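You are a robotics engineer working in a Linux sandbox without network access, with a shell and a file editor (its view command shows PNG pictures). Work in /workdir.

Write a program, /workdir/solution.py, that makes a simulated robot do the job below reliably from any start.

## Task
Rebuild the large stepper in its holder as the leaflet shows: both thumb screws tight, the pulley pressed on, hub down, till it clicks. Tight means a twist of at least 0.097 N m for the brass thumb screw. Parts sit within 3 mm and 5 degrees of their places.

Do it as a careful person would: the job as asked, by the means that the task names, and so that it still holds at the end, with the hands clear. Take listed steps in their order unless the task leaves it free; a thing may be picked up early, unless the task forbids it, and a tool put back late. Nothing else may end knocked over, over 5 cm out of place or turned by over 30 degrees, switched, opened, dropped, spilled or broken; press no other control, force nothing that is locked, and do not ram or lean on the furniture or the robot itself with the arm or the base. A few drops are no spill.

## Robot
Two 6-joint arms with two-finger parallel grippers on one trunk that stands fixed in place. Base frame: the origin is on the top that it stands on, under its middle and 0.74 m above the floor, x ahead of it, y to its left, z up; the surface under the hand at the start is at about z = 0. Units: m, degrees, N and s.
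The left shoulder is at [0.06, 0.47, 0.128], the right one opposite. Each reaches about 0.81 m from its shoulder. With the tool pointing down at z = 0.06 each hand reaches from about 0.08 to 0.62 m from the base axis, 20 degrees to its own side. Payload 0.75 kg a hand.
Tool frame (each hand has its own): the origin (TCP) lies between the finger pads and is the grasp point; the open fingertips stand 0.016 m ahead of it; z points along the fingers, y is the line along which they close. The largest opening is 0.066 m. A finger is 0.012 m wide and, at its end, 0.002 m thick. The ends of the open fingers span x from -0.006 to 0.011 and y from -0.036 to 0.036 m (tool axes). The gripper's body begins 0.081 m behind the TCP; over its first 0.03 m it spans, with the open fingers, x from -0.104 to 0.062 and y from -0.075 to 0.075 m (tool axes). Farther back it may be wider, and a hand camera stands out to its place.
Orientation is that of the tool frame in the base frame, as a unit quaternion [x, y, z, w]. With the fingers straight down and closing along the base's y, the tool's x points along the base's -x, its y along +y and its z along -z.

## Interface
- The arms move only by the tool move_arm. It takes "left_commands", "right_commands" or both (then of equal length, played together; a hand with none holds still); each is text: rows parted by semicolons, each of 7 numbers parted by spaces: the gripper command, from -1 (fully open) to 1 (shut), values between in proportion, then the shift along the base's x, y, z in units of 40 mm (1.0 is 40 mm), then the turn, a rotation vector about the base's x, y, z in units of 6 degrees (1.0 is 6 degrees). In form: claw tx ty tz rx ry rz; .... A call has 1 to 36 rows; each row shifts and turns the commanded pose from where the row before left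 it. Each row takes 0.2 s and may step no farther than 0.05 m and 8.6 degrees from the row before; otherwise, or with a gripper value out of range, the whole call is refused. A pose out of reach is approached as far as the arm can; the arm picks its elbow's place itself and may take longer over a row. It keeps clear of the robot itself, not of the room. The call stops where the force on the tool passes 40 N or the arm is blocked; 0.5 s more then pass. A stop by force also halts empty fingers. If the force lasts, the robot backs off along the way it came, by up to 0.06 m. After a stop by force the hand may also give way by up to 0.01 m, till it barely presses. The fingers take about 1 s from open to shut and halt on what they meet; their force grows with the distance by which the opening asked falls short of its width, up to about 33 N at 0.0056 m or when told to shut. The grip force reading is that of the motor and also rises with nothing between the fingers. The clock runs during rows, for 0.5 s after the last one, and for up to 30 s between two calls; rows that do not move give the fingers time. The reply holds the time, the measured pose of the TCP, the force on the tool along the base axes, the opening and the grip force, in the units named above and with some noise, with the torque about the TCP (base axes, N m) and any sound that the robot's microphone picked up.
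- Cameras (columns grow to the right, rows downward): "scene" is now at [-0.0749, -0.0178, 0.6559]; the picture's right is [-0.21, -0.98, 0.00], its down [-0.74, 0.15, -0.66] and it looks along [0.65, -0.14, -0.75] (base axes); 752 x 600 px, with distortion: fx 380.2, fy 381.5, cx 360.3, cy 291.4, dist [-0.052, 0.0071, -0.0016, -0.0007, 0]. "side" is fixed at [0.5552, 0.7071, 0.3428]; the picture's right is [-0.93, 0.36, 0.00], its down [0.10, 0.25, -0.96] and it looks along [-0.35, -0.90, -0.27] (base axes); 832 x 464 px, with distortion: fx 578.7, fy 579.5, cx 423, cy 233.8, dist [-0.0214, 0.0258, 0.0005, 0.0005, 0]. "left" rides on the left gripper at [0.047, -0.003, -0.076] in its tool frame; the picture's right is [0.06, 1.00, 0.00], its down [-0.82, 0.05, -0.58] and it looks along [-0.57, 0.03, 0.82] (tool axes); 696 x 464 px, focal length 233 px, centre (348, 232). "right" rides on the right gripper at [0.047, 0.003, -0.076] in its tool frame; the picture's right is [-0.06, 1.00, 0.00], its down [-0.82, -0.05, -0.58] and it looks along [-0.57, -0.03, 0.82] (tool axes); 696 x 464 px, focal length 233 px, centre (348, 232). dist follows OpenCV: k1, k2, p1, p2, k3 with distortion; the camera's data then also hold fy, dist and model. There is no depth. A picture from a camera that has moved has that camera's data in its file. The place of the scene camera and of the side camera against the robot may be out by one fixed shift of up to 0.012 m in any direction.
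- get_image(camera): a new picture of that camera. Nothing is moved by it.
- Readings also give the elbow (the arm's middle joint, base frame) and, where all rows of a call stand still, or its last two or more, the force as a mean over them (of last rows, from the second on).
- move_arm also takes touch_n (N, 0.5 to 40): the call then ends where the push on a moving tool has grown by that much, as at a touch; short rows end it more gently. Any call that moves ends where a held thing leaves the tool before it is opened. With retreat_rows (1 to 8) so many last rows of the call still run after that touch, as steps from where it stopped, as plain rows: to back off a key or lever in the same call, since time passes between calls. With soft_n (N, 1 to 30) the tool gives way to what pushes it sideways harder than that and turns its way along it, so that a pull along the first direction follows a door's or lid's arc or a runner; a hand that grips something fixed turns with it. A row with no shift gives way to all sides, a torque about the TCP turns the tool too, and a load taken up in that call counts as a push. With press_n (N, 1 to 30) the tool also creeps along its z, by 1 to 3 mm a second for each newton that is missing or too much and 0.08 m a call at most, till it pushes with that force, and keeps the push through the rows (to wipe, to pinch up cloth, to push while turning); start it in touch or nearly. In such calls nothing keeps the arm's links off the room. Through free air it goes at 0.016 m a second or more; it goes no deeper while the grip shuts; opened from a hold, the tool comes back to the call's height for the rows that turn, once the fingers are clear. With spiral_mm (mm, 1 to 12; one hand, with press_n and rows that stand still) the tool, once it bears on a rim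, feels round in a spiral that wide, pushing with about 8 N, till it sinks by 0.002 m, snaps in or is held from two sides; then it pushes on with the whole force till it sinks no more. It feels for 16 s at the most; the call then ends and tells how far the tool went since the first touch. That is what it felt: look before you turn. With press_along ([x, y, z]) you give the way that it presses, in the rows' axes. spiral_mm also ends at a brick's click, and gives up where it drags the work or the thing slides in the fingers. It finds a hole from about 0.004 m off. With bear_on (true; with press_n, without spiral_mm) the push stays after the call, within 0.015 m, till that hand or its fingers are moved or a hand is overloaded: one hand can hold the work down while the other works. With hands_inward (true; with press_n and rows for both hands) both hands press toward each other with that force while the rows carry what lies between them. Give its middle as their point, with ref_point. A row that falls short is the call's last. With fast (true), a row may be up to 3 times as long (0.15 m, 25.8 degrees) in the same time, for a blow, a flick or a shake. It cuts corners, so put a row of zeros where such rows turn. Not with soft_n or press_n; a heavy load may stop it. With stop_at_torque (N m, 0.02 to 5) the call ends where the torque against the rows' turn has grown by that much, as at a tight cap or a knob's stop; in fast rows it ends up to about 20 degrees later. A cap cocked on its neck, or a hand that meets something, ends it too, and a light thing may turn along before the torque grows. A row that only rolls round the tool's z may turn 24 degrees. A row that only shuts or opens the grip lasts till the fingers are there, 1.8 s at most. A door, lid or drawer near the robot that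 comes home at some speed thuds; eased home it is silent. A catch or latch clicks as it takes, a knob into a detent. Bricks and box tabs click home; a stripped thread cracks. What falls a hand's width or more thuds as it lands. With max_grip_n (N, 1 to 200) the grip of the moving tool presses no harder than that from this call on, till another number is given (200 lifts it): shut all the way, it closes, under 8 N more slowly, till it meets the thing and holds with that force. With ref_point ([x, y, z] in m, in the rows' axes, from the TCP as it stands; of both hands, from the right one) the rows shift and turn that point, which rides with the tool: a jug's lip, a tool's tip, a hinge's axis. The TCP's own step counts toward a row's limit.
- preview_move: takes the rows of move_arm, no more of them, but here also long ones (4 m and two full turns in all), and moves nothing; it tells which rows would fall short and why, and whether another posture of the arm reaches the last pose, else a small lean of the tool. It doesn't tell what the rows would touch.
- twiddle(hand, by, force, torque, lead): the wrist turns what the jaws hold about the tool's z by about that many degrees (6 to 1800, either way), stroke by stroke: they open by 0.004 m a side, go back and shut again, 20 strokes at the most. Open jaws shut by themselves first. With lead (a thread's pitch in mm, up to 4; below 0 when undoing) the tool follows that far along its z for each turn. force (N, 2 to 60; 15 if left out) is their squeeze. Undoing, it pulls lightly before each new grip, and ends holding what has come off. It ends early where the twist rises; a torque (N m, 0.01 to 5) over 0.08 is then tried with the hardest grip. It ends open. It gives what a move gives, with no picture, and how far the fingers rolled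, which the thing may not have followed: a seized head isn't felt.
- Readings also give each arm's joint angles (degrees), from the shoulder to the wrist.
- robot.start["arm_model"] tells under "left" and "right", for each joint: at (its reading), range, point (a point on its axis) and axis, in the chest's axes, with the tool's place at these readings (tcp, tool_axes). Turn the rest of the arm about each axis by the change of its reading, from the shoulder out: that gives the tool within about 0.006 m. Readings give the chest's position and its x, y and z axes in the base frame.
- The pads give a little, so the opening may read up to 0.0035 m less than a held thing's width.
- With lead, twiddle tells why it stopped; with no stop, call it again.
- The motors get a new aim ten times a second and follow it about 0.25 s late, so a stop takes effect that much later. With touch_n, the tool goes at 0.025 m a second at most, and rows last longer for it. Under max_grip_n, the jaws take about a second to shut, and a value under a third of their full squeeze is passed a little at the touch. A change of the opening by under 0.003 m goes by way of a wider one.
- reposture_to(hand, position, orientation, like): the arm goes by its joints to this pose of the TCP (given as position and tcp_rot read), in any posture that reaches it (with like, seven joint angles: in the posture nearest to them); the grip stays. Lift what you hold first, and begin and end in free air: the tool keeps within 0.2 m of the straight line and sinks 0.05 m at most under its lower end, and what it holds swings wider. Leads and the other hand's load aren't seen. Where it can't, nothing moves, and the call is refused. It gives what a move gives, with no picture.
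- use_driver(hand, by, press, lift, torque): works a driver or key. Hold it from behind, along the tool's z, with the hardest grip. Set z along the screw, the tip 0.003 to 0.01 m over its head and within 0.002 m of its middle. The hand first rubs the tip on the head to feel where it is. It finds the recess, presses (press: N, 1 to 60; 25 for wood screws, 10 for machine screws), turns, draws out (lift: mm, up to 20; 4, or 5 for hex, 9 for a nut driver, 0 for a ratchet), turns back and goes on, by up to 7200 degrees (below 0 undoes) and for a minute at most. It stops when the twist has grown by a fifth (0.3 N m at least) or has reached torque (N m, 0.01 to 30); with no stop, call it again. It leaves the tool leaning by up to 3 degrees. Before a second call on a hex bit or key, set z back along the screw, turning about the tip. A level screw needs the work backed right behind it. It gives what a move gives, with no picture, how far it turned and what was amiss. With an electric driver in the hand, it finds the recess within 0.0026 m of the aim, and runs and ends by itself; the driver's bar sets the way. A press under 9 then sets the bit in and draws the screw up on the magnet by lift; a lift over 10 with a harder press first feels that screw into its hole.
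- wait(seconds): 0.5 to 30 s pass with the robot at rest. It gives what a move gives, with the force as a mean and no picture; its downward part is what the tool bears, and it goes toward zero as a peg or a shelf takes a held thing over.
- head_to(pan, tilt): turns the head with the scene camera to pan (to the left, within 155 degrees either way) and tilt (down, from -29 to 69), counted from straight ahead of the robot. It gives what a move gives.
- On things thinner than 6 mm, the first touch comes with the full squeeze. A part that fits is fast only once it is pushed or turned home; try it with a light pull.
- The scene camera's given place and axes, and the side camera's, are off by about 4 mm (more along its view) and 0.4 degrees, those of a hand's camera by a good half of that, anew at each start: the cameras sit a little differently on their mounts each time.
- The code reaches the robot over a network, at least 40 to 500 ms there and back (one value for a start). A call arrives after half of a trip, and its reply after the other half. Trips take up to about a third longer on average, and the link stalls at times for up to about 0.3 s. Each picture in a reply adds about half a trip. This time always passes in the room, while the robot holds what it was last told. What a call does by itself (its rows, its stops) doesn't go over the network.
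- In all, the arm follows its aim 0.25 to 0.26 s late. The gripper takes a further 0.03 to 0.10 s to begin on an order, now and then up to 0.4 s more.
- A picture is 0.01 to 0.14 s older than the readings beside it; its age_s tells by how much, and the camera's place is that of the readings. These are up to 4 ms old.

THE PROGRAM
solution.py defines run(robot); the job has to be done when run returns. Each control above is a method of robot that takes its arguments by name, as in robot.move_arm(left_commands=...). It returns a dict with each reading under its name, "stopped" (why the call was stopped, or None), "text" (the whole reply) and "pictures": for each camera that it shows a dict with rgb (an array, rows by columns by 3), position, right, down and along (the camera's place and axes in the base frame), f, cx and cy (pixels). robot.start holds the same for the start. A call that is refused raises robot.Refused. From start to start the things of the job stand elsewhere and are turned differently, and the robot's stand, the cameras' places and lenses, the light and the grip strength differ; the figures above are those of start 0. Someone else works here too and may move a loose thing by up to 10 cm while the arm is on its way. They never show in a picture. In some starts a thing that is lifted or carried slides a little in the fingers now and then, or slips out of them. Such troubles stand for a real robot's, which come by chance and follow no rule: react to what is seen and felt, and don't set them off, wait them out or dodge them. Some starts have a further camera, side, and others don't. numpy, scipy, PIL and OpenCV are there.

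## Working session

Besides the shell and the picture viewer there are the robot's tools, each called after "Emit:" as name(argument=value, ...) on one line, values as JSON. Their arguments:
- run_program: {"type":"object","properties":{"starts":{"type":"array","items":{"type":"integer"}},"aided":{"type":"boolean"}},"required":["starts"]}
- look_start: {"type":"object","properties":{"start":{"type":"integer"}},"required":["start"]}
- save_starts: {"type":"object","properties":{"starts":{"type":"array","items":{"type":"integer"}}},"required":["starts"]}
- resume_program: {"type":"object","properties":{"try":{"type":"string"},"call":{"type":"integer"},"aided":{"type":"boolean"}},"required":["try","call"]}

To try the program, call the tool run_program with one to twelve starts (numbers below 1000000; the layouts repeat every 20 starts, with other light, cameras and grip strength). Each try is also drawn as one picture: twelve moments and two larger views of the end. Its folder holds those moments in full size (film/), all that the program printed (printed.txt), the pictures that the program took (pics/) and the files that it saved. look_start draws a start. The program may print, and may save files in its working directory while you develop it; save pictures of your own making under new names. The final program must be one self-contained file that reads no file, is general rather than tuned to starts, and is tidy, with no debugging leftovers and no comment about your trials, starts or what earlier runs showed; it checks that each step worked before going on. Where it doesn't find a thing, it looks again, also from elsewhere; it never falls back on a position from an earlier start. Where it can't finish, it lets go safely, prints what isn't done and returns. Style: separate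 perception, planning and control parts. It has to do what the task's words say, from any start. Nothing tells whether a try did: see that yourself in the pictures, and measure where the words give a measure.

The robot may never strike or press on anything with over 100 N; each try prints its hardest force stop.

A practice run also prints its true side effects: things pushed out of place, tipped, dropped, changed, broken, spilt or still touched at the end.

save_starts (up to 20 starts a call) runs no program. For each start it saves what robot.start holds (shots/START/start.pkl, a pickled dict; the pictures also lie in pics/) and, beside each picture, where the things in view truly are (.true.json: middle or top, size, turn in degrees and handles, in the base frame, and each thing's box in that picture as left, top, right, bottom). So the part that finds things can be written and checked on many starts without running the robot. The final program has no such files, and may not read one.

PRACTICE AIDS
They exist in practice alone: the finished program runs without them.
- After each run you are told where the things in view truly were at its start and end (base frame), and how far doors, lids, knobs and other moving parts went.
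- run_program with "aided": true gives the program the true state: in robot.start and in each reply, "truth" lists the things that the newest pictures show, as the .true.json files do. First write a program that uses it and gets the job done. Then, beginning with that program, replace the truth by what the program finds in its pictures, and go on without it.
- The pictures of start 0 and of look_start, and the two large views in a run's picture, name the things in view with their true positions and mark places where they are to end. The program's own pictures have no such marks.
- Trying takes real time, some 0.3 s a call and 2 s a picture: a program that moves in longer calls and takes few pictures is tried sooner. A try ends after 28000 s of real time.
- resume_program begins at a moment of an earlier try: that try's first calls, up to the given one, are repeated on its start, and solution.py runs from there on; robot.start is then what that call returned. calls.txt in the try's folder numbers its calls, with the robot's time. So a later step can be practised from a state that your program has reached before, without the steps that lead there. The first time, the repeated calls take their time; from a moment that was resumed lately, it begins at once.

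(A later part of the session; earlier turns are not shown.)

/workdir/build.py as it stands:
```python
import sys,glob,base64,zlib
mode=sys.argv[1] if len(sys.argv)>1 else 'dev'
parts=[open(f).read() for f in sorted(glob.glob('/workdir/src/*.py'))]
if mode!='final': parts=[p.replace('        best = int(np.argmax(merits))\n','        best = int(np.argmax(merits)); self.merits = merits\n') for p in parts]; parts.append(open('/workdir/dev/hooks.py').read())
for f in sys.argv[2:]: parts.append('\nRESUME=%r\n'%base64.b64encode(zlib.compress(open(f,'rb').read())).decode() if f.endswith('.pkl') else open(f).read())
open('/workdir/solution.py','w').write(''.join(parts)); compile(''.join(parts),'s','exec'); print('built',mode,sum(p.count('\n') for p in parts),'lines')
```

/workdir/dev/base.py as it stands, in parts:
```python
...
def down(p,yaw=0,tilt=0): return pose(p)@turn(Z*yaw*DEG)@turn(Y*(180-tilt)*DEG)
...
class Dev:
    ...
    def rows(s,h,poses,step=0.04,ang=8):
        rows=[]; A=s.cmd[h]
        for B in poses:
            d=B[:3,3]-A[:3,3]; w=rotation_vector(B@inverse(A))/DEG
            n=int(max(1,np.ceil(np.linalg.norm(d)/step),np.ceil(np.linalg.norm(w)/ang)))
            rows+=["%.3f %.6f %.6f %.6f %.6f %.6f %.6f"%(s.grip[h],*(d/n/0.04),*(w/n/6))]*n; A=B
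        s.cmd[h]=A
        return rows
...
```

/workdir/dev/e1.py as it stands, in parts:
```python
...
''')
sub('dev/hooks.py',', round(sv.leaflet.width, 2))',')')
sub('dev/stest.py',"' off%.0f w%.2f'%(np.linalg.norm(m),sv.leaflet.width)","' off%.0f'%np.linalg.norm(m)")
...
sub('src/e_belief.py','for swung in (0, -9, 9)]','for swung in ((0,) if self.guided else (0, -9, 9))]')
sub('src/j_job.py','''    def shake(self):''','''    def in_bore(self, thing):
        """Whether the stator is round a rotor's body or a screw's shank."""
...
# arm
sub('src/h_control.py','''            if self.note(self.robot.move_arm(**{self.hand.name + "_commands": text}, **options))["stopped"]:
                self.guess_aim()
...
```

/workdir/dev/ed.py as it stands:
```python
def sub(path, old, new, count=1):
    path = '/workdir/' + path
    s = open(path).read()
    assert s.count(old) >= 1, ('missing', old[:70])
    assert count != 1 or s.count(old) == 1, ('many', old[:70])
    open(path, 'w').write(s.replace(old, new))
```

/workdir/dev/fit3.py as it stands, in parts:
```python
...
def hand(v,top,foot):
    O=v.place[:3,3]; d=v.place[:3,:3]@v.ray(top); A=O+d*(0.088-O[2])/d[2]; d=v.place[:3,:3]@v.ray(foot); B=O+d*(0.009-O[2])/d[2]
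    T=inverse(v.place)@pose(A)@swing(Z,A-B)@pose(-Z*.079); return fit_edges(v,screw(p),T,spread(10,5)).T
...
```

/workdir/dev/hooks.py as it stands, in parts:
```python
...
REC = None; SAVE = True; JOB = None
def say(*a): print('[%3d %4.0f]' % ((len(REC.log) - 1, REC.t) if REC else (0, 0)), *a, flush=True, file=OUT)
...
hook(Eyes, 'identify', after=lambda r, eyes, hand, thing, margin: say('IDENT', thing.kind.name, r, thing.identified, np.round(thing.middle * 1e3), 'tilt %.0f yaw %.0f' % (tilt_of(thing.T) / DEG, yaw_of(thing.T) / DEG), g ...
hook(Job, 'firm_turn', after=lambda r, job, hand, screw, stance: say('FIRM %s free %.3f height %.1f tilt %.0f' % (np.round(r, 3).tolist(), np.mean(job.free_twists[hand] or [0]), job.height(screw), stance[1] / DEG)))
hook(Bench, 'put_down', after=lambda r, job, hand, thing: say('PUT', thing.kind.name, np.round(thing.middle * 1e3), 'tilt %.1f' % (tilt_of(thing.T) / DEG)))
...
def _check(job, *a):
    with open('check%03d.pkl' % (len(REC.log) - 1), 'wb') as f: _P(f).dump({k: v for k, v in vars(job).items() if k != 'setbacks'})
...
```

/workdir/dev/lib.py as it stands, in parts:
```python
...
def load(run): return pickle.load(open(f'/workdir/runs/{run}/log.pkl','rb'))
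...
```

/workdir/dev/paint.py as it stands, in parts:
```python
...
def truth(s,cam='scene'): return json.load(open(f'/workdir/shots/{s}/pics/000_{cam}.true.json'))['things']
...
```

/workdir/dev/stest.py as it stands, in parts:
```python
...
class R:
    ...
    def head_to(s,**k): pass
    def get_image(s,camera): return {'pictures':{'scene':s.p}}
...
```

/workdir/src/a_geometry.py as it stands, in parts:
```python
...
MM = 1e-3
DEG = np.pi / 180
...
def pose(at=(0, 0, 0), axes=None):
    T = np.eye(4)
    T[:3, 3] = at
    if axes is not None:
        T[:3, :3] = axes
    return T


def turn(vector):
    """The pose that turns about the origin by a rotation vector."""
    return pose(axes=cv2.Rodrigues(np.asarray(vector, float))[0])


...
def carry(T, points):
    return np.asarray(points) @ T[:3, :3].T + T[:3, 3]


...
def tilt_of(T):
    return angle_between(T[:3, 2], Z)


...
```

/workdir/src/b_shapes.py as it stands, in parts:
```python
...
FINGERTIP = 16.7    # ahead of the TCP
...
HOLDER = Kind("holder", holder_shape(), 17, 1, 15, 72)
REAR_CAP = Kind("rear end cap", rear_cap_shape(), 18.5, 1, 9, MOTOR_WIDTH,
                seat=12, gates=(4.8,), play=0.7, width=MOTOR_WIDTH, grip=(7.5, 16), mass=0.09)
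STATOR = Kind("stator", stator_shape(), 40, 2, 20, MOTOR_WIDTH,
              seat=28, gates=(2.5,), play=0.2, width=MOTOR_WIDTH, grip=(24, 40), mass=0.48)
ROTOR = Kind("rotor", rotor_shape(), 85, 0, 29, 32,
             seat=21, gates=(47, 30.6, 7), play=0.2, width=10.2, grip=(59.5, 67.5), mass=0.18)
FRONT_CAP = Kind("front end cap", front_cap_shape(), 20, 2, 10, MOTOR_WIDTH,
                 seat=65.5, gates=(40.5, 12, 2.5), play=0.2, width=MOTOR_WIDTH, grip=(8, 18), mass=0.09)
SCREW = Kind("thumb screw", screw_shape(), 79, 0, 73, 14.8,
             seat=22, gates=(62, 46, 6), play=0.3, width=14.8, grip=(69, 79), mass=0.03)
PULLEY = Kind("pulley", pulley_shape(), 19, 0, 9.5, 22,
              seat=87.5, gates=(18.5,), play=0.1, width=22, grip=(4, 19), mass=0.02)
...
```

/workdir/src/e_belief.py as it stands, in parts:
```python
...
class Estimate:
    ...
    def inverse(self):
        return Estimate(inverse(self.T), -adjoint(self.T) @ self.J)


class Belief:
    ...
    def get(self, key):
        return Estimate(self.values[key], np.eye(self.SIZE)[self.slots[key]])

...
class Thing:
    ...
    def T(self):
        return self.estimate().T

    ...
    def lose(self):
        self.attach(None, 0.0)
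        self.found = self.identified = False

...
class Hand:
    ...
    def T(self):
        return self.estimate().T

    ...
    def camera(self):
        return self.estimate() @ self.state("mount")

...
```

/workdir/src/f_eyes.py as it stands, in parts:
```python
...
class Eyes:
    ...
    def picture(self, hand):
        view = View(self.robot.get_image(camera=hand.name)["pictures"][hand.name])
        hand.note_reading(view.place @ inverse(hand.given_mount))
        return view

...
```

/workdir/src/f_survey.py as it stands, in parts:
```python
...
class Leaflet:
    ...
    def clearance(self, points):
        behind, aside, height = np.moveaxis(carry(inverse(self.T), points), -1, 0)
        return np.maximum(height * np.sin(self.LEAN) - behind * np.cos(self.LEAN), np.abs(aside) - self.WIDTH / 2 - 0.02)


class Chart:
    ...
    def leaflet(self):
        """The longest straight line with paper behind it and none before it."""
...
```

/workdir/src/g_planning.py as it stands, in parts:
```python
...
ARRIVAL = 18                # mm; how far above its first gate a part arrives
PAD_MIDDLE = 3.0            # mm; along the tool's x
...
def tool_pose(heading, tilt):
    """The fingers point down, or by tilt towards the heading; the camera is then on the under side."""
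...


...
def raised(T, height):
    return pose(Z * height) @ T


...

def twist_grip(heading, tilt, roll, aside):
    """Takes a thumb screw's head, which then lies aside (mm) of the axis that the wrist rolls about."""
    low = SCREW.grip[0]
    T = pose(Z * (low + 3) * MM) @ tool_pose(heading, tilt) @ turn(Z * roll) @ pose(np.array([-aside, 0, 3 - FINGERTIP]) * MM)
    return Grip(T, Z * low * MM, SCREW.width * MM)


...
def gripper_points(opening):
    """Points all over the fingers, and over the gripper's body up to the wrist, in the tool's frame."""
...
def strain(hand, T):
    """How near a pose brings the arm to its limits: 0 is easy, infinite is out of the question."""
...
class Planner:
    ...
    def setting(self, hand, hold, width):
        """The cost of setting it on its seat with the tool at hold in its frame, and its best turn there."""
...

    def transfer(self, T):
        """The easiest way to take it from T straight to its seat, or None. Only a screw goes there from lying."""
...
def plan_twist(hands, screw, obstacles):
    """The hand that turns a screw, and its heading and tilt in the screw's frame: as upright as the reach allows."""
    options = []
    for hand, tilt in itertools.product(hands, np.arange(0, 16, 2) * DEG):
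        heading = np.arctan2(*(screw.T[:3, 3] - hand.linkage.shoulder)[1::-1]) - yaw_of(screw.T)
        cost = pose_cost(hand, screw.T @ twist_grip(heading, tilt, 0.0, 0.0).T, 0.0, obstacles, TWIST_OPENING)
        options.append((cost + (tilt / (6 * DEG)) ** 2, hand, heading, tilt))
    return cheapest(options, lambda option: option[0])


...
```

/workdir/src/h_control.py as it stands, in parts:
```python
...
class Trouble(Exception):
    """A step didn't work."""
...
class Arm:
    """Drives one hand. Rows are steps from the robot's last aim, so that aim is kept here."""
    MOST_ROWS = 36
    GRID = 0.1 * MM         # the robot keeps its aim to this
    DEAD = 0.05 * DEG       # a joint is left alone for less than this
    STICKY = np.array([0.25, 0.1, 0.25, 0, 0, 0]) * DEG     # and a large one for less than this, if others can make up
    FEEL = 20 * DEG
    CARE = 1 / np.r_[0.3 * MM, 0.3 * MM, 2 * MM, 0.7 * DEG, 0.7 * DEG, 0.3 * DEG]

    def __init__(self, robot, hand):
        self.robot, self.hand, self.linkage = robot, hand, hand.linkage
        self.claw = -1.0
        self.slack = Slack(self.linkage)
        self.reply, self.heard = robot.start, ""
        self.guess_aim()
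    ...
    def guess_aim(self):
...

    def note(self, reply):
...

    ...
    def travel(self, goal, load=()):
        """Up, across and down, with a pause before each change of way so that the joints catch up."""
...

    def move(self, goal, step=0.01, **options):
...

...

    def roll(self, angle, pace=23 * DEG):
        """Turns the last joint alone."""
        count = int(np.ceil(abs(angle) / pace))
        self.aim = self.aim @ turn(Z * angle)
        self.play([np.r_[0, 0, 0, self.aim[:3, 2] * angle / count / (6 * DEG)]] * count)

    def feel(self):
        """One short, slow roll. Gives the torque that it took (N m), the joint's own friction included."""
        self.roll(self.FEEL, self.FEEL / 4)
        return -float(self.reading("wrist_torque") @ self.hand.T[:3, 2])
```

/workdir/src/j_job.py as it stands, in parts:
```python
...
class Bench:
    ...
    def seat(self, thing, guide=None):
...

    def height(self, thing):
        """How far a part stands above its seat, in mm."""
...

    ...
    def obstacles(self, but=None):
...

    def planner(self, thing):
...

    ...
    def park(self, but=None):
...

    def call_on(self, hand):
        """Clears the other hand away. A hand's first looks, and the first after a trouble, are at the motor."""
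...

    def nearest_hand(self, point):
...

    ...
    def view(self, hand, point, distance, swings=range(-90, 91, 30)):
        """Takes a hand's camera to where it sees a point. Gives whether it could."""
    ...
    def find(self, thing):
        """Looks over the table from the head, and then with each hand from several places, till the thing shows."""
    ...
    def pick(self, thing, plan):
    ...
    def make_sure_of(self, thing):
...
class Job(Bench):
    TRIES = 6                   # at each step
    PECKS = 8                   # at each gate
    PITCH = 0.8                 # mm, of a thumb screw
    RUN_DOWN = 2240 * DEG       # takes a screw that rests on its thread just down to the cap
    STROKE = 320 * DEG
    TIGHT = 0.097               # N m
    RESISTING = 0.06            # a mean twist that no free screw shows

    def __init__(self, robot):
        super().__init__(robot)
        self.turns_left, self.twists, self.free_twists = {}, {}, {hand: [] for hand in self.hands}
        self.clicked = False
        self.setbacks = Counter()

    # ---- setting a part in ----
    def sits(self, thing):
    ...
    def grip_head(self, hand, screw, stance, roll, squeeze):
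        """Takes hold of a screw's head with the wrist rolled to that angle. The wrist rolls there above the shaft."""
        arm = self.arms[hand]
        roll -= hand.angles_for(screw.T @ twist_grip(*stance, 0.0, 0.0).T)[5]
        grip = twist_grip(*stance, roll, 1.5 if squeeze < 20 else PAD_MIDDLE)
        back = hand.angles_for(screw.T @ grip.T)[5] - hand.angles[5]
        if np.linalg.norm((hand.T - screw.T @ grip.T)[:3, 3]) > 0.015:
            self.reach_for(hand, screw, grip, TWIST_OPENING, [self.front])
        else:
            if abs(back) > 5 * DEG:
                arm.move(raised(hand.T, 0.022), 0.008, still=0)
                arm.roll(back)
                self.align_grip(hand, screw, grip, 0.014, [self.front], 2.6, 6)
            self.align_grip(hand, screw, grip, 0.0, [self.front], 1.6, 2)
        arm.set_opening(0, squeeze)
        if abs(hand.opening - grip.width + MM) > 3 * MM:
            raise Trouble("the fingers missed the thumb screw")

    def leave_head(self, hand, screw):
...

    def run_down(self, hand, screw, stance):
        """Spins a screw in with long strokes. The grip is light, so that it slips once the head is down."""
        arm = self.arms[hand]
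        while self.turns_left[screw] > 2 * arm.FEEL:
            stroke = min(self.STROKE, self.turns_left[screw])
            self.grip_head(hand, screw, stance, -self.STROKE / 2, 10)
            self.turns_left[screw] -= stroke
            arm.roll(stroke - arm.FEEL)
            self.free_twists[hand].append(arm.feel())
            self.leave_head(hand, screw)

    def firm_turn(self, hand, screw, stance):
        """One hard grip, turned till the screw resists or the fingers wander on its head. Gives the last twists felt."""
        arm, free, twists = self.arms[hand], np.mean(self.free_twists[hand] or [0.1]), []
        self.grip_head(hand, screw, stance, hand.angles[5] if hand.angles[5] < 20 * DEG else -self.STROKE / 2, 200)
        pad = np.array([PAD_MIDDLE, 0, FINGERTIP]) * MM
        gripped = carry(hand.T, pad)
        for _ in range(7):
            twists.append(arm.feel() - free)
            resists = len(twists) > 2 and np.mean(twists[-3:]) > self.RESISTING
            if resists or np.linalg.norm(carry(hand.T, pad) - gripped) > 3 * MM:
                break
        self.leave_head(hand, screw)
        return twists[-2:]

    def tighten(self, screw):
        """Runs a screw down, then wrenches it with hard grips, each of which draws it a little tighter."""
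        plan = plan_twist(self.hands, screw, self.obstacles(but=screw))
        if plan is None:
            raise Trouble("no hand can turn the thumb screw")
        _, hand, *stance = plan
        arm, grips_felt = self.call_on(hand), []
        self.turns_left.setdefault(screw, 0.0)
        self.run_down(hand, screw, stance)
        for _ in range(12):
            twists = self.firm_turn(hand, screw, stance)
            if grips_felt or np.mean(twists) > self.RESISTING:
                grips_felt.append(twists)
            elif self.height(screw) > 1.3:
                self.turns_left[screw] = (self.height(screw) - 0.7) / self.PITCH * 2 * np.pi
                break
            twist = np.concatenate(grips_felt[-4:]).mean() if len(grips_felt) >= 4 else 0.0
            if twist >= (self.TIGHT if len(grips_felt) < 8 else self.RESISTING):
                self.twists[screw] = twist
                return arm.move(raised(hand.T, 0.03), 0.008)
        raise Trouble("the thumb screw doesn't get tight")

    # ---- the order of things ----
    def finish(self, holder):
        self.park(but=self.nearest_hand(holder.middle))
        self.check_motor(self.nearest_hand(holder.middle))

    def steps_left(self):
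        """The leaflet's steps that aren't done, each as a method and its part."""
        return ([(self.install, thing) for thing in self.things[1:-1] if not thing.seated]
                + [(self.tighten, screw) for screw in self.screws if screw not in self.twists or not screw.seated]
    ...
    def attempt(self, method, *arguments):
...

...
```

```bash
cd /workdir && for d in runs/01[12679]_*; do t=$(grep -h "TROUBLE" $d/trace.txt 2>/dev/null | cut -c1-110 | grep -i "left the\|slid\|should be\|was seen" | head -3 | tr '\n' '|'); [ -n "$t" ] && echo "$(basename $d): $t"; done; ls -d runs/01[12679]_* | wc -l; cat dev/ed.py
```

```text
011_start1: [241  378] TROUBLE the thumb screw isn't where it was seen|
011_start14: [191  273] TROUBLE the thumb screw isn't where it should be|[261  477] TROUBLE the thumb screw isn't where it should be|
011_start4: [265  494] TROUBLE the thumb screw isn't where it should be|[275  508] TROUBLE the thumb screw isn't where it should be|
012_start1: [ 43   79] TROUBLE the left arm was stopped: stopped in row 10 (left hand): the held thing left the tool; the |[ 85  139] TROUBLE the left arm was stopped: stopped in row 8 (left hand): the held thing left the tool; the c|[ 94  161] TROUBLE the rotor isn't where it was seen|
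012_start14: [327  473] TROUBLE the left arm was stopped: stopped in row 15 (left hand): the held thing left the tool; the |[345  499] TROUBLE the left arm was stopped: stopped in row 14 (left hand): the held thing left the tool; the |
012_start16: [383  570] TROUBLE the left arm was stopped: stopped in row 10 (left hand): the held thing left the tool; the |[394  590] TROUBLE the left arm was stopped: stopped in row 14 (left hand): the held thing left the tool; the |
012_start6: [274  455] TROUBLE the thumb screw isn't where it should be|[279  472] TROUBLE the thumb screw isn't where it should be|
012_start8: [ 93  156] TROUBLE the front end cap isn't where it should be|
016_start300: [ 44   76] TROUBLE the left arm was stopped: stopped in row 7 (left hand): the held thing left the tool; the c|
016_start314: [ 77  122] TROUBLE the right arm was stopped: stopped in row 9 (right hand): the held thing left the tool; the|
017_start302: [ 26   47] TROUBLE the rear end cap has slid in the fingers|[ 58  111] TROUBLE the stator isn't where it was seen|[108  202] TROUBLE the right arm was stopped: stopped in row 11 (right hand): the held thing left the tool; th|
017_start304: [ 41   85] TROUBLE the stator isn't where it was seen|
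017_start305: [170  250] TROUBLE the rotor has slid in the fingers|
017_start310: [287  550] TROUBLE the left arm was stopped: stopped in row 4 (left hand): the held thing left the tool; the c|
019_start400: [105  193] TROUBLE the rotor isn't where it should be|[112  211] TROUBLE the rotor isn't where it should be|[117  226] TROUBLE the rotor isn't where it should be|
019_start405: [ 27   53] TROUBLE the right arm was stopped: stopped in row 19 (right hand): the held thing left the tool; th|
019_start407: [438  650] TROUBLE the pulley isn't where it should be|
019_start409: [ 20   44] TROUBLE the left arm was stopped: stopped in row 7 (left hand): the held thing left the tool; the c|
019_start410: [ 93  167] TROUBLE the right arm was stopped: stopped in row 10 (right hand): the held thing left the tool; th|[139  238] TROUBLE the front end cap isn't where it should be|
019_start411: [107  200] TROUBLE the rotor isn't where it should be|[123  237] TROUBLE the rotor isn't where it should be|[130  256] TROUBLE the rotor isn't where it should be|
019_start417: [ 22   50] TROUBLE the left arm was stopped: stopped in row 24 (left hand): the held thing left the tool; the |[ 28   69] TROUBLE the rear end cap has left the fingers|[ 40  104] TROUBLE the rear end cap isn't where it was seen|
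42
def sub(path, old, new, count=1):
    path = '/workdir/' + path
    s = open(path).read()
    assert s.count(old) >= 1, ('missing', old[:70])
    assert count != 1 or s.count(old) == 1, ('many', old[:70])
    open(path, 'w').write(s.replace(old, new))
```

```bash
cd /workdir && grep -n "PICK\|TROUBLE\|IDENT\|SURVEY pulley\|LOWER pulley\|PUT" runs/019_start407/trace.txt | tail -42 | cut -c1-170; echo; grep -n "PICK front\|TROUBLE\|IDENT front\|SURVEY front" runs/019_start410/trace.txt | cut -c1-170
```

```text
10:[  4    8] SURVEY pulley [ 231. -201.   14.] tilt 0 yaw 0 score 0.89 guises 0
30:[ 12   30] IDENT rear end cap True True [257. 233.  17.] tilt 1 yaw 133 [0.83 0.64 0.78 0.61]
31:[ 12   30] PICK rear end cap left at [257. 233.   8.] tilt 0 slant 10/10 cost 1.00 [ -57.    5.  125.   13.   49. -107.]
102:[ 47   76] IDENT stator True True [449. 206.  26.] tilt 12 yaw 146 [0.9  0.71]
103:[ 47   76] PICK stator left at [445. 206.   7.] tilt 12 slant 11/20 cost 0.21 [-32.  24.  93.  -6.  51.   5.]
166:[ 76  116] IDENT rotor True True [250.  85.  27.] tilt 1 yaw 0 [0.78 0.41]
167:[ 76  116] PICK rotor left at [250.  85.  -2.] tilt 0 slant 20/20 cost 0.26 [-65.   8. 112.   4.  35.  -5.]
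243:[107  158] IDENT front end cap True True [ 193. -137.   11.] tilt 0 yaw 99 [0.9  0.69]
244:[107  158] PICK front end cap left at [ 193. -137.    1.] tilt 0 slant 20/20 cost 0.74 [-77.  48.  57.  -1.  52.   6.]
343:[143  215] IDENT thumb screw True True [ 378. -210.   81.] tilt 0 yaw -0 [0.81 0.33]
344:[143  215] PICK thumb screw right at [ 378. -210.    8.] tilt 0 slant 38/38 cost 1.46 [ 56.  11. 112. -45.  57. 101.]
432:[172  258] IDENT thumb screw True True [ 438. -214.   81.] tilt 0 yaw -0 [0.86 0.47]
433:[172  258] PICK thumb screw right at [ 438. -214.    8.] tilt 0 slant 38/38 cost 1.18 [ 45.  10. 113. -45.  38.  77.]
883:[436  643] IDENT pulley True True [ 232. -209.    8.] tilt 0 yaw 0 [0.81]
884:[436  643] PICK pulley right at [ 232. -209.   -1.] tilt 0 slant 38/38 cost 1.65 [ 79.  12. 128. -45.  57. 131.]
888:[438  650] TROUBLE the pulley isn't where it should be
895:[441  658] SURVEY pulley [ 254. -293.   14.] tilt 0 yaw 0 score 0.88 guises 2
912:[445  668] IDENT pulley True True [ 258. -295.    9.] tilt 1 yaw 0 [0.86 0.43 0.37]
913:[445  668] PICK pulley right at [ 258. -295.   -1.] tilt 0 slant 38/38 cost 1.57 [ 68.   8. 135. -42.  59. 137.]
966:[462  696] LOWER pulley to [-0.1  0.  12.5] got [ 0.7 -2.4 17.4 -0.4 -0.5  0. ]
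1007:[470  703] LOWER pulley to [-0.4  1.  12.5] got [ 1.1  0.1 17.9 -0.  -0.7  0. ]
1048:[478  710] LOWER pulley to [-0.9  0.5 12.5] got [ 0.3 -0.1 17.9 -0.2 -0.5  0. ]
1089:[486  718] LOWER pulley to [-0.7  1.4 12.5] got [ 0.2  1.4 18.   0.4 -0.6 -0. ]
1110:[490  721] LOWER pulley to [-2.   0.3 12.5] got [-0.2 -0.5 17.9 -0.3 -0.5 -0. ]
1131:[494  725] LOWER pulley to [-0.6  0.1 12.5] got [ 1.4 -0.3 17.9 -0.1 -0.4  0. ]
1162:[500  731] LOWER pulley to [-2.1  1.7 12.5] got [-1.1 -1.  18.  -0.3 -0.6 -0. ]
1193:[506  737] LOWER pulley to [-2.2  0.2 12.5] got [-1.9  0.6 18.  -0.1 -0.5  0. ]
1194:[506  737] TROUBLE the pulley doesn't go in
1243:[517  757] LOWER pulley to [-0.1  0.  12.5] got [-0.3  0.1 17.9 -0.7 -0.3  0. ]
1274:[523  762] LOWER pulley to [-0.   0.2 12.5] got [ 3.2 -0.  18.  -0.5 -0.5  0. ]
1315:[531  769] LOWER pulley to [-1.1 -0.2 12.5] got [ 1.  -1.4 16.1 -0.3 -0.6  0. ]
1326:[533  771] LOWER pulley to [-1.1 -0.3  9.5] got [ 1.1 -1.1 12.5 -0.1 -0.6 -0. ]
1337:[535  774] LOWER pulley to [ 0.1 -0.  -5. ] got [ 1.5 -1.1  1.1 -0.1 -1.   0. ]
1348:[537  776] LOWER pulley to [ 0. -0. -9.] got [ 1.5 -2.1  0.2 -0.2 -1.   0. ]

9:[  4    8] SURVEY front end cap [475.  67.  15.] tilt 0 yaw 84 score 0.89 guises 0
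184:[ 93  167] TROUBLE the right arm was stopped: stopped in row 10 (right hand): the held thing left the tool; the commanded pose is now the measured one
191:[ 97  175] SURVEY front end cap [468.  63.  15.] tilt 0 yaw 84 score 0.89 guises 0
305:[137  233] IDENT front end cap True True [472.  64.  11.] tilt 1 yaw 84 [0.87 0.7 ]
306:[137  233] PICK front end cap left at [472.  64.   0.] tilt 0 slant 20/20 cost 0.51 [-51.  42.  67.  20.  58. -52.]
310:[139  238] TROUBLE the front end cap isn't where it should be
317:[142  245] SURVEY front end cap [385. 106.  14.] tilt 1 yaw 85 score 0.89 guises 0
334:[146  255] IDENT front end cap True True [388. 107.  11.] tilt 1 yaw 85 [0.89 0.69]
335:[146  255] PICK front end cap left at [388. 107.   1.] tilt 0 slant 0/0 cost 0.26 [-49.  34.  80.   4.  67. -45.]
```

```bash
cd /workdir/dev && python - <<'E'
from ed import sub
J='src/j_job.py'
s=open('/workdir/'+J).read()
a=s.index('    def run_down(self'); b=s.index('    # ---- the order of things ----')
s=s[:a]+'''    def run_down(self, hand, screw, stance):
        """Spins a screw in with long strokes. The grip is light, so that it slips once the head is down."""
        arm = self.arms[hand]
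        while self.turns_left[screw] > 30 * DEG:
            stroke = min(self.STROKE, self.turns_left[screw])
            self.grip_head(hand, screw, stance, -self.STROKE / 2, 10)
            self.turns_left[screw] -= stroke
            arm.roll(stroke - 2 * arm.FEEL)
            self.free_twists[hand] += [arm.feel(), arm.feel()]
            self.leave_head(hand, screw)

    def firm_turn(self, hand, screw, stance):
        """One hard grip, turned in short steps. Gives the screw's twist over each three steps in a row."""
        self.grip_head(hand, screw, stance, hand.angles[5] if hand.angles[5] < 50 * DEG else -self.STROKE / 2, 200)
        gripped, torques = hand.T[:3, 3], []
        while len(torques) < 3 or (len(torques) < 16 and np.linalg.norm(hand.T[:3, 3] - gripped) < 2.5 * MM):
            torques.append(self.arms[hand].feel())
        self.leave_head(hand, screw)
        return np.convolve(torques, np.ones(3) / 3, "valid") - np.median(self.free_twists[hand] or [0.1])

    def tighten(self, screw):
        """Runs a screw down, then turns it with hard grips till it has put up the twist asked for time and again."""
        plan = plan_twist(self.hands, screw, self.obstacles(but=screw))
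        if plan is None:
            raise Trouble("no hand can turn the thumb screw")
        _, hand, *stance = plan
        arm, felt = self.call_on(hand), [0.0] * self.PROOFS
        self.turns_left.setdefault(screw, 0.0)
        self.run_down(hand, screw, stance)
        for grips_left in range(10)[::-1]:
            felt = sorted([*felt, *self.firm_turn(hand, screw, stance)])[-self.PROOFS:]
            if felt[0] >= (self.TIGHT if grips_left else self.RESISTING):
                self.twists[screw] = np.mean(felt)
                return arm.move(raised(hand.T, 0.03), 0.008)
            if felt[-1] < self.RESISTING and self.height(screw) > 1.3:
                self.turns_left[screw] = (self.height(screw) - 0.7) / self.PITCH * 2 * np.pi
                break
        raise Trouble("the thumb screw doesn't get tight")

'''+s[b:]
open('/workdir/'+J,'w').write(s)
sub(J,"    RESISTING = 0.06            # a mean twist that no free screw shows\n","    RESISTING = 0.06            # a twist that no free screw shows\n    PROOFS = 10                 # so many of the noisy readings have to show a twist\n")
sub(J,"roll, 1.5 if squeeze < 20 else PAD_MIDDLE)","roll)")
sub(J,"twist_grip(*stance, 0.0, 0.0)","twist_grip(*stance, 0.0)")
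P='src/g_planning.py'
sub(P,'''def twist_grip(heading, tilt, roll, aside):
    """Takes a thumb screw's head, which then lies aside (mm) of the axis that the wrist rolls about."""''','''def twist_grip(heading, tilt, roll):
    """Takes a thumb screw's head halfway between the pads' middle and the axis that the wrist rolls about."""''')
sub(P,"np.array([-aside, 0, 3 - FINGERTIP])","np.array([-PAD_MIDDLE / 2, 0, 3 - FINGERTIP])")
sub(P,"twist_grip(heading, tilt, 0.0, 0.0)","twist_grip(heading, tilt, 0.0)")
H='src/h_control.py'
sub(H,"FEEL = 20 * DEG","FEEL = 5 * DEG")
sub(H,"def roll(self, angle, pace=23 * DEG):","def roll(self, angle):")
sub(H,"np.ceil(abs(angle) / pace)","np.ceil(abs(angle) / (23 * DEG))")
sub(H,'''"""One short, slow roll. Gives''','''"""One short roll. Gives''')
sub(H,"self.roll(self.FEEL, self.FEEL / 4)","self.roll(self.FEEL)")
sub('dev/hooks.py',"np.mean(job.free_twists[hand] or [0])","np.median(job.free_twists[hand] or [0])")
sub('dev/hooks.py',"(np.round(r, 3).tolist(),","(np.round(r, 2).tolist(),")
E
cd /workdir; sed -n 40,108p src/a_geometry.py; cat dev/truth_survey.py | head -40; python - <<'E'
import json,glob
f=sorted(glob.glob('/workdir/shots/10/pics/*scene.true.json'))[0]
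d=json.load(open(f)); 
for t in (d if isinstance(d,list) else d.get('things',d))[:6]: print(t)
E
```

```text
def rotation_vector(R):
    return Rotation.from_matrix(R[:3, :3]).as_rotvec()


def from_twist(twist):
    return pose(twist[:3]) @ turn(twist[3:])


def to_twist(T):
    return np.r_[T[:3, 3], rotation_vector(T)]


def cross_matrix(v):
    return np.array([[0, -v[2], v[1]], [v[2], 0, -v[0]], [-v[1], v[0], 0]])


def adjoint(T):
    """Maps a twist given in the frame T to the same twist in T's parent frame."""
    R = T[:3, :3]
    return np.block([[R, cross_matrix(T[:3, 3]) @ R], [np.zeros((3, 3)), R]])


def spread(shift_mm, turn_deg):
    """Covariance of a twist, from standard deviations (one number or three each)."""
    return np.diag(np.r_[np.ones(3) * shift_mm * MM, np.ones(3) * turn_deg * DEG] ** 2)


def unit(v):
    return np.asarray(v) / max(np.linalg.norm(v), 1e-12)


def angle_between(a, b):
    return np.arccos(np.clip(unit(a) @ unit(b), -1, 1))


def swing(a, b):
    """The shortest turn that takes direction a to direction b."""
    return turn(unit(np.cross(a, b)) * angle_between(a, b))


def yaw_of(T):
    return np.arctan2(T[1, 0] - T[0, 1], T[0, 0] + T[1, 1])


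def tilt_of(T):
    return angle_between(T[:3, 2], Z)


def is_upright(T):
    return tilt_of(T) < 35 * DEG


def wrap(angle, period=2 * np.pi):
    return (angle + period / 2) % period - period / 2


def standing(x, y, z, yaw=0.0):
    return pose((x, y, z)) @ turn(Z * yaw)


def blend(A, B, share):
    """The pose that share of the straight way from A to B."""
    spin = turn(rotation_vector(B @ inverse(A)) * share)
    return pose(A[:3, 3] + share * (B[:3, 3] - A[:3, 3]), (spin @ A)[:3, :3])


def turned_about(T, point, vector):
    """The move, in the frame T, that turns it about a point by a rotation vector (both in T's parent frame)."""
    return inverse(T) @ pose(point) @ turn(vector) @ pose(-np.asarray(point)) @ T

class Survey:
    NAMES = {'motor holder': HOLDER, 'rear end cap': REAR_CAP, 'wound stator': STATOR, 'toothed rotor': ROTOR, 'front end cap': FRONT_CAP, 'brass thumb screw': SCREW, 'blue belt pulley': PULLEY}
    def __init__(s, robot, belief, things): s.robot, s.belief, s.things = robot, belief, things
    def update(s):
        s.robot.get_image(camera='scene'); tr = s.robot.truth
        for name, kind in s.NAMES.items():
            for t, thing in zip(tr[name], [x for x in s.things if x.kind is kind]):
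                if thing.parent is not None: continue
                T = standing(*t['centre'], t['yaw'] * DEG) @ pose((0, 3.5 * MM * (kind is REAR_CAP), -kind.height / 2 * MM))
                if kind is HOLDER: T[2, 3] = 0; thing.set_loose(T, spread((4, 4, .05), (.05, .05, 2)))
                else: thing.set_loose(T, spread(4, (1, 1, 1) if kind is SCREW else (3, 3, 1) if not kind.symmetry else (6, 6, 4)))
        s.leaflet = Leaflet(np.array(tr['large stepper leaflet'][0]['centre'][:2]) - [.096, 0], np.array([1., 0]))
{'name': 'motor holder', 'centre': [0.269, 0.03, 0.009], 'size': [0.13, 0.11, 0.017], 'yaw': 2.0, 'tilt': 0, 'foot_top_z': [0.0, 0.017], 'box': [327, 327, 393, 397]}
{'name': 'rear end cap', 'centre': [0.199, 0.195, 0.009], 'size': [0.056, 0.063, 0.018], 'yaw': -149.0, 'tilt': 0, 'foot_top_z': [0.0, 0.019], 'box': [241, 366, 283, 409]}
{'name': 'wound stator', 'centre': [0.433, 0.326, 0.029], 'size': [0.056, 0.056, 0.04], 'yaw': 154.0, 'tilt': 0, 'foot_top_z': [0.009, 0.049], 'box': [203, 252, 246, 291]}
{'name': 'toothed rotor', 'centre': [0.179, -0.156, 0.016], 'size': [0.032, 0.032, 0.085], 'yaw': -90.0, 'tilt': 90, 'foot_top_z': [-0.003, 0.036], 'box': [459, 390, 481, 444]}
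{'name': 'front end cap', 'centre': [0.468, 0.064, 0.01], 'size': [0.056, 0.056, 0.02], 'yaw': 84.0, 'tilt': 0, 'foot_top_z': [0.0, 0.02], 'box': [338, 260, 369, 289]}
{'name': 'brass thumb screw', 'centre': [0.42, -0.183, 0.049], 'size': [0.015, 0.015, 0.079], 'yaw': -87.0, 'tilt': 0, 'foot_top_z': [0.009, 0.088], 'box': [477, 273, 488, 293]}
```

```bash
cd /workdir && cat > dev/x_drop.py <<'E'

_NAMES = {HOLDER: 'motor holder', REAR_CAP: 'rear end cap', STATOR: 'wound stator', ROTOR: 'toothed rotor', FRONT_CAP: 'front end cap', SCREW: 'brass thumb screw', PULLEY: 'blue belt pulley'}
def _drop_travel(job, hand, goal, rng, lo=0.3):
    arm = job.arms[hand]; play = arm.play
    def cut(rows, **o):
        k = int(len(rows) * rng.uniform(lo, 0.9)); say('X drop row', k, 'of', len(rows))
        for a in range(0, len(rows), 36):
            text = "; ".join(" ".join(f"{v:.5f}" for v in (arm.claw if a + i < k else -1, *row)) for i, row in enumerate(rows[a:a + 36]))
            arm.note(job.robot.move_arm(**{hand.name + "_commands": text}))
        arm.claw = -1.0; arm.guess_aim()
    arm.play = cut
    try: job.travel(hand, goal)
    finally: del arm.play
def _exp(job):
    rng = np.random.default_rng(int(abs(job.robot.start['left_position'][0]) * 1e4) + int(job.robot.start['pictures']['scene']['rgb'].sum()) % 1000)
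    job.find(job.holder)
    for thing in (job.rear, job.front, job.stator, job.pulley, job.rotor, job.screws[0]):
        try:
            job.make_sure_of(thing); pl = job.planner(thing); plan = pl.transfer(thing.T)
            if plan is None: continue
            job.pick(thing, plan); hand = plan.hand; hold = inverse(thing.T) @ hand.T
            _, yaw = pl.setting(hand, hold, hand.opening)
            goal = job.seat(thing) @ pose(Z * (thing.kind.gates[0] + ARRIVAL) * MM) @ turn(Z * yaw) @ hold; lo = 0.3
            if thing.kind.symmetry or thing.kind is PULLEY:
                if rng.random() < 0.6:
                    opts = []
                    for _ in range(300):
                        T = pose((rng.uniform(.2, .45), rng.uniform(-.25, .25), .15)) @ tool_pose(rng.uniform(0, 6.28), rng.uniform(-1, 1) * 1.2) @ turn(Z * rng.uniform(0, 6.28))
                        if strain(hand, T) < 3 and job.survey.leaflet.clearance(carry(T, np.vstack(gripper_points(.066)))).min() > .02: opts.append((tilt_of(T @ inverse(hold)), T))
                    if opts: goal = max(opts, key=lambda o: o[0])[1]; lo = 0.85
            _drop_travel(job, hand, goal, rng, lo)
            at = thing.middle; old = thing.T; thing.lose(); job.arms[hand].slack.load = 0; job.arms[hand].move(raised(hand.T, 0.04), 0.01); job.park()
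            n = len(REC.log); job.robot.head_to(pan=0, tilt=58); job.robot.get_image(camera='scene')
            tr = min(job.robot.truth.get(_NAMES[thing.kind], [None]), key=lambda t: t['tilt'] < 3 and thing.kind is SCREW if t else 0)
            say('X landed', thing.kind.name, 'from', np.round(at, 3), 'tilt %.0f' % (tilt_of(old) / DEG), tr and (tr['centre'], tr['tilt'], tr['yaw']))
            _check(job); ns = []
            if tr:
                p = np.array(tr['centre']); h = job.nearest_hand(p); job.park(but=h)
                for dist, sw in (0.15, range(-90, 91, 30)), (0.075, (-30, 0, 30)):
                    if job.view(h, p + Z * 0.005, dist, sw): job.eyes.picture(h); ns.append((len(REC.log) - 1, h.name, h.camera().T, h.T, h.opening))
            REC.dbg.append(dict(n=-1, drop=thing.kind.name, check=n + 1, truth=tr, views=ns, at=at))
        except (Trouble, job.robot.Refused) as t:
            say('X failed', t); job.attempt(job.recover)
Job.run = _exp
E
python build.py dev dev/x_drop.py
```

```text
built dev 2401 lines
```

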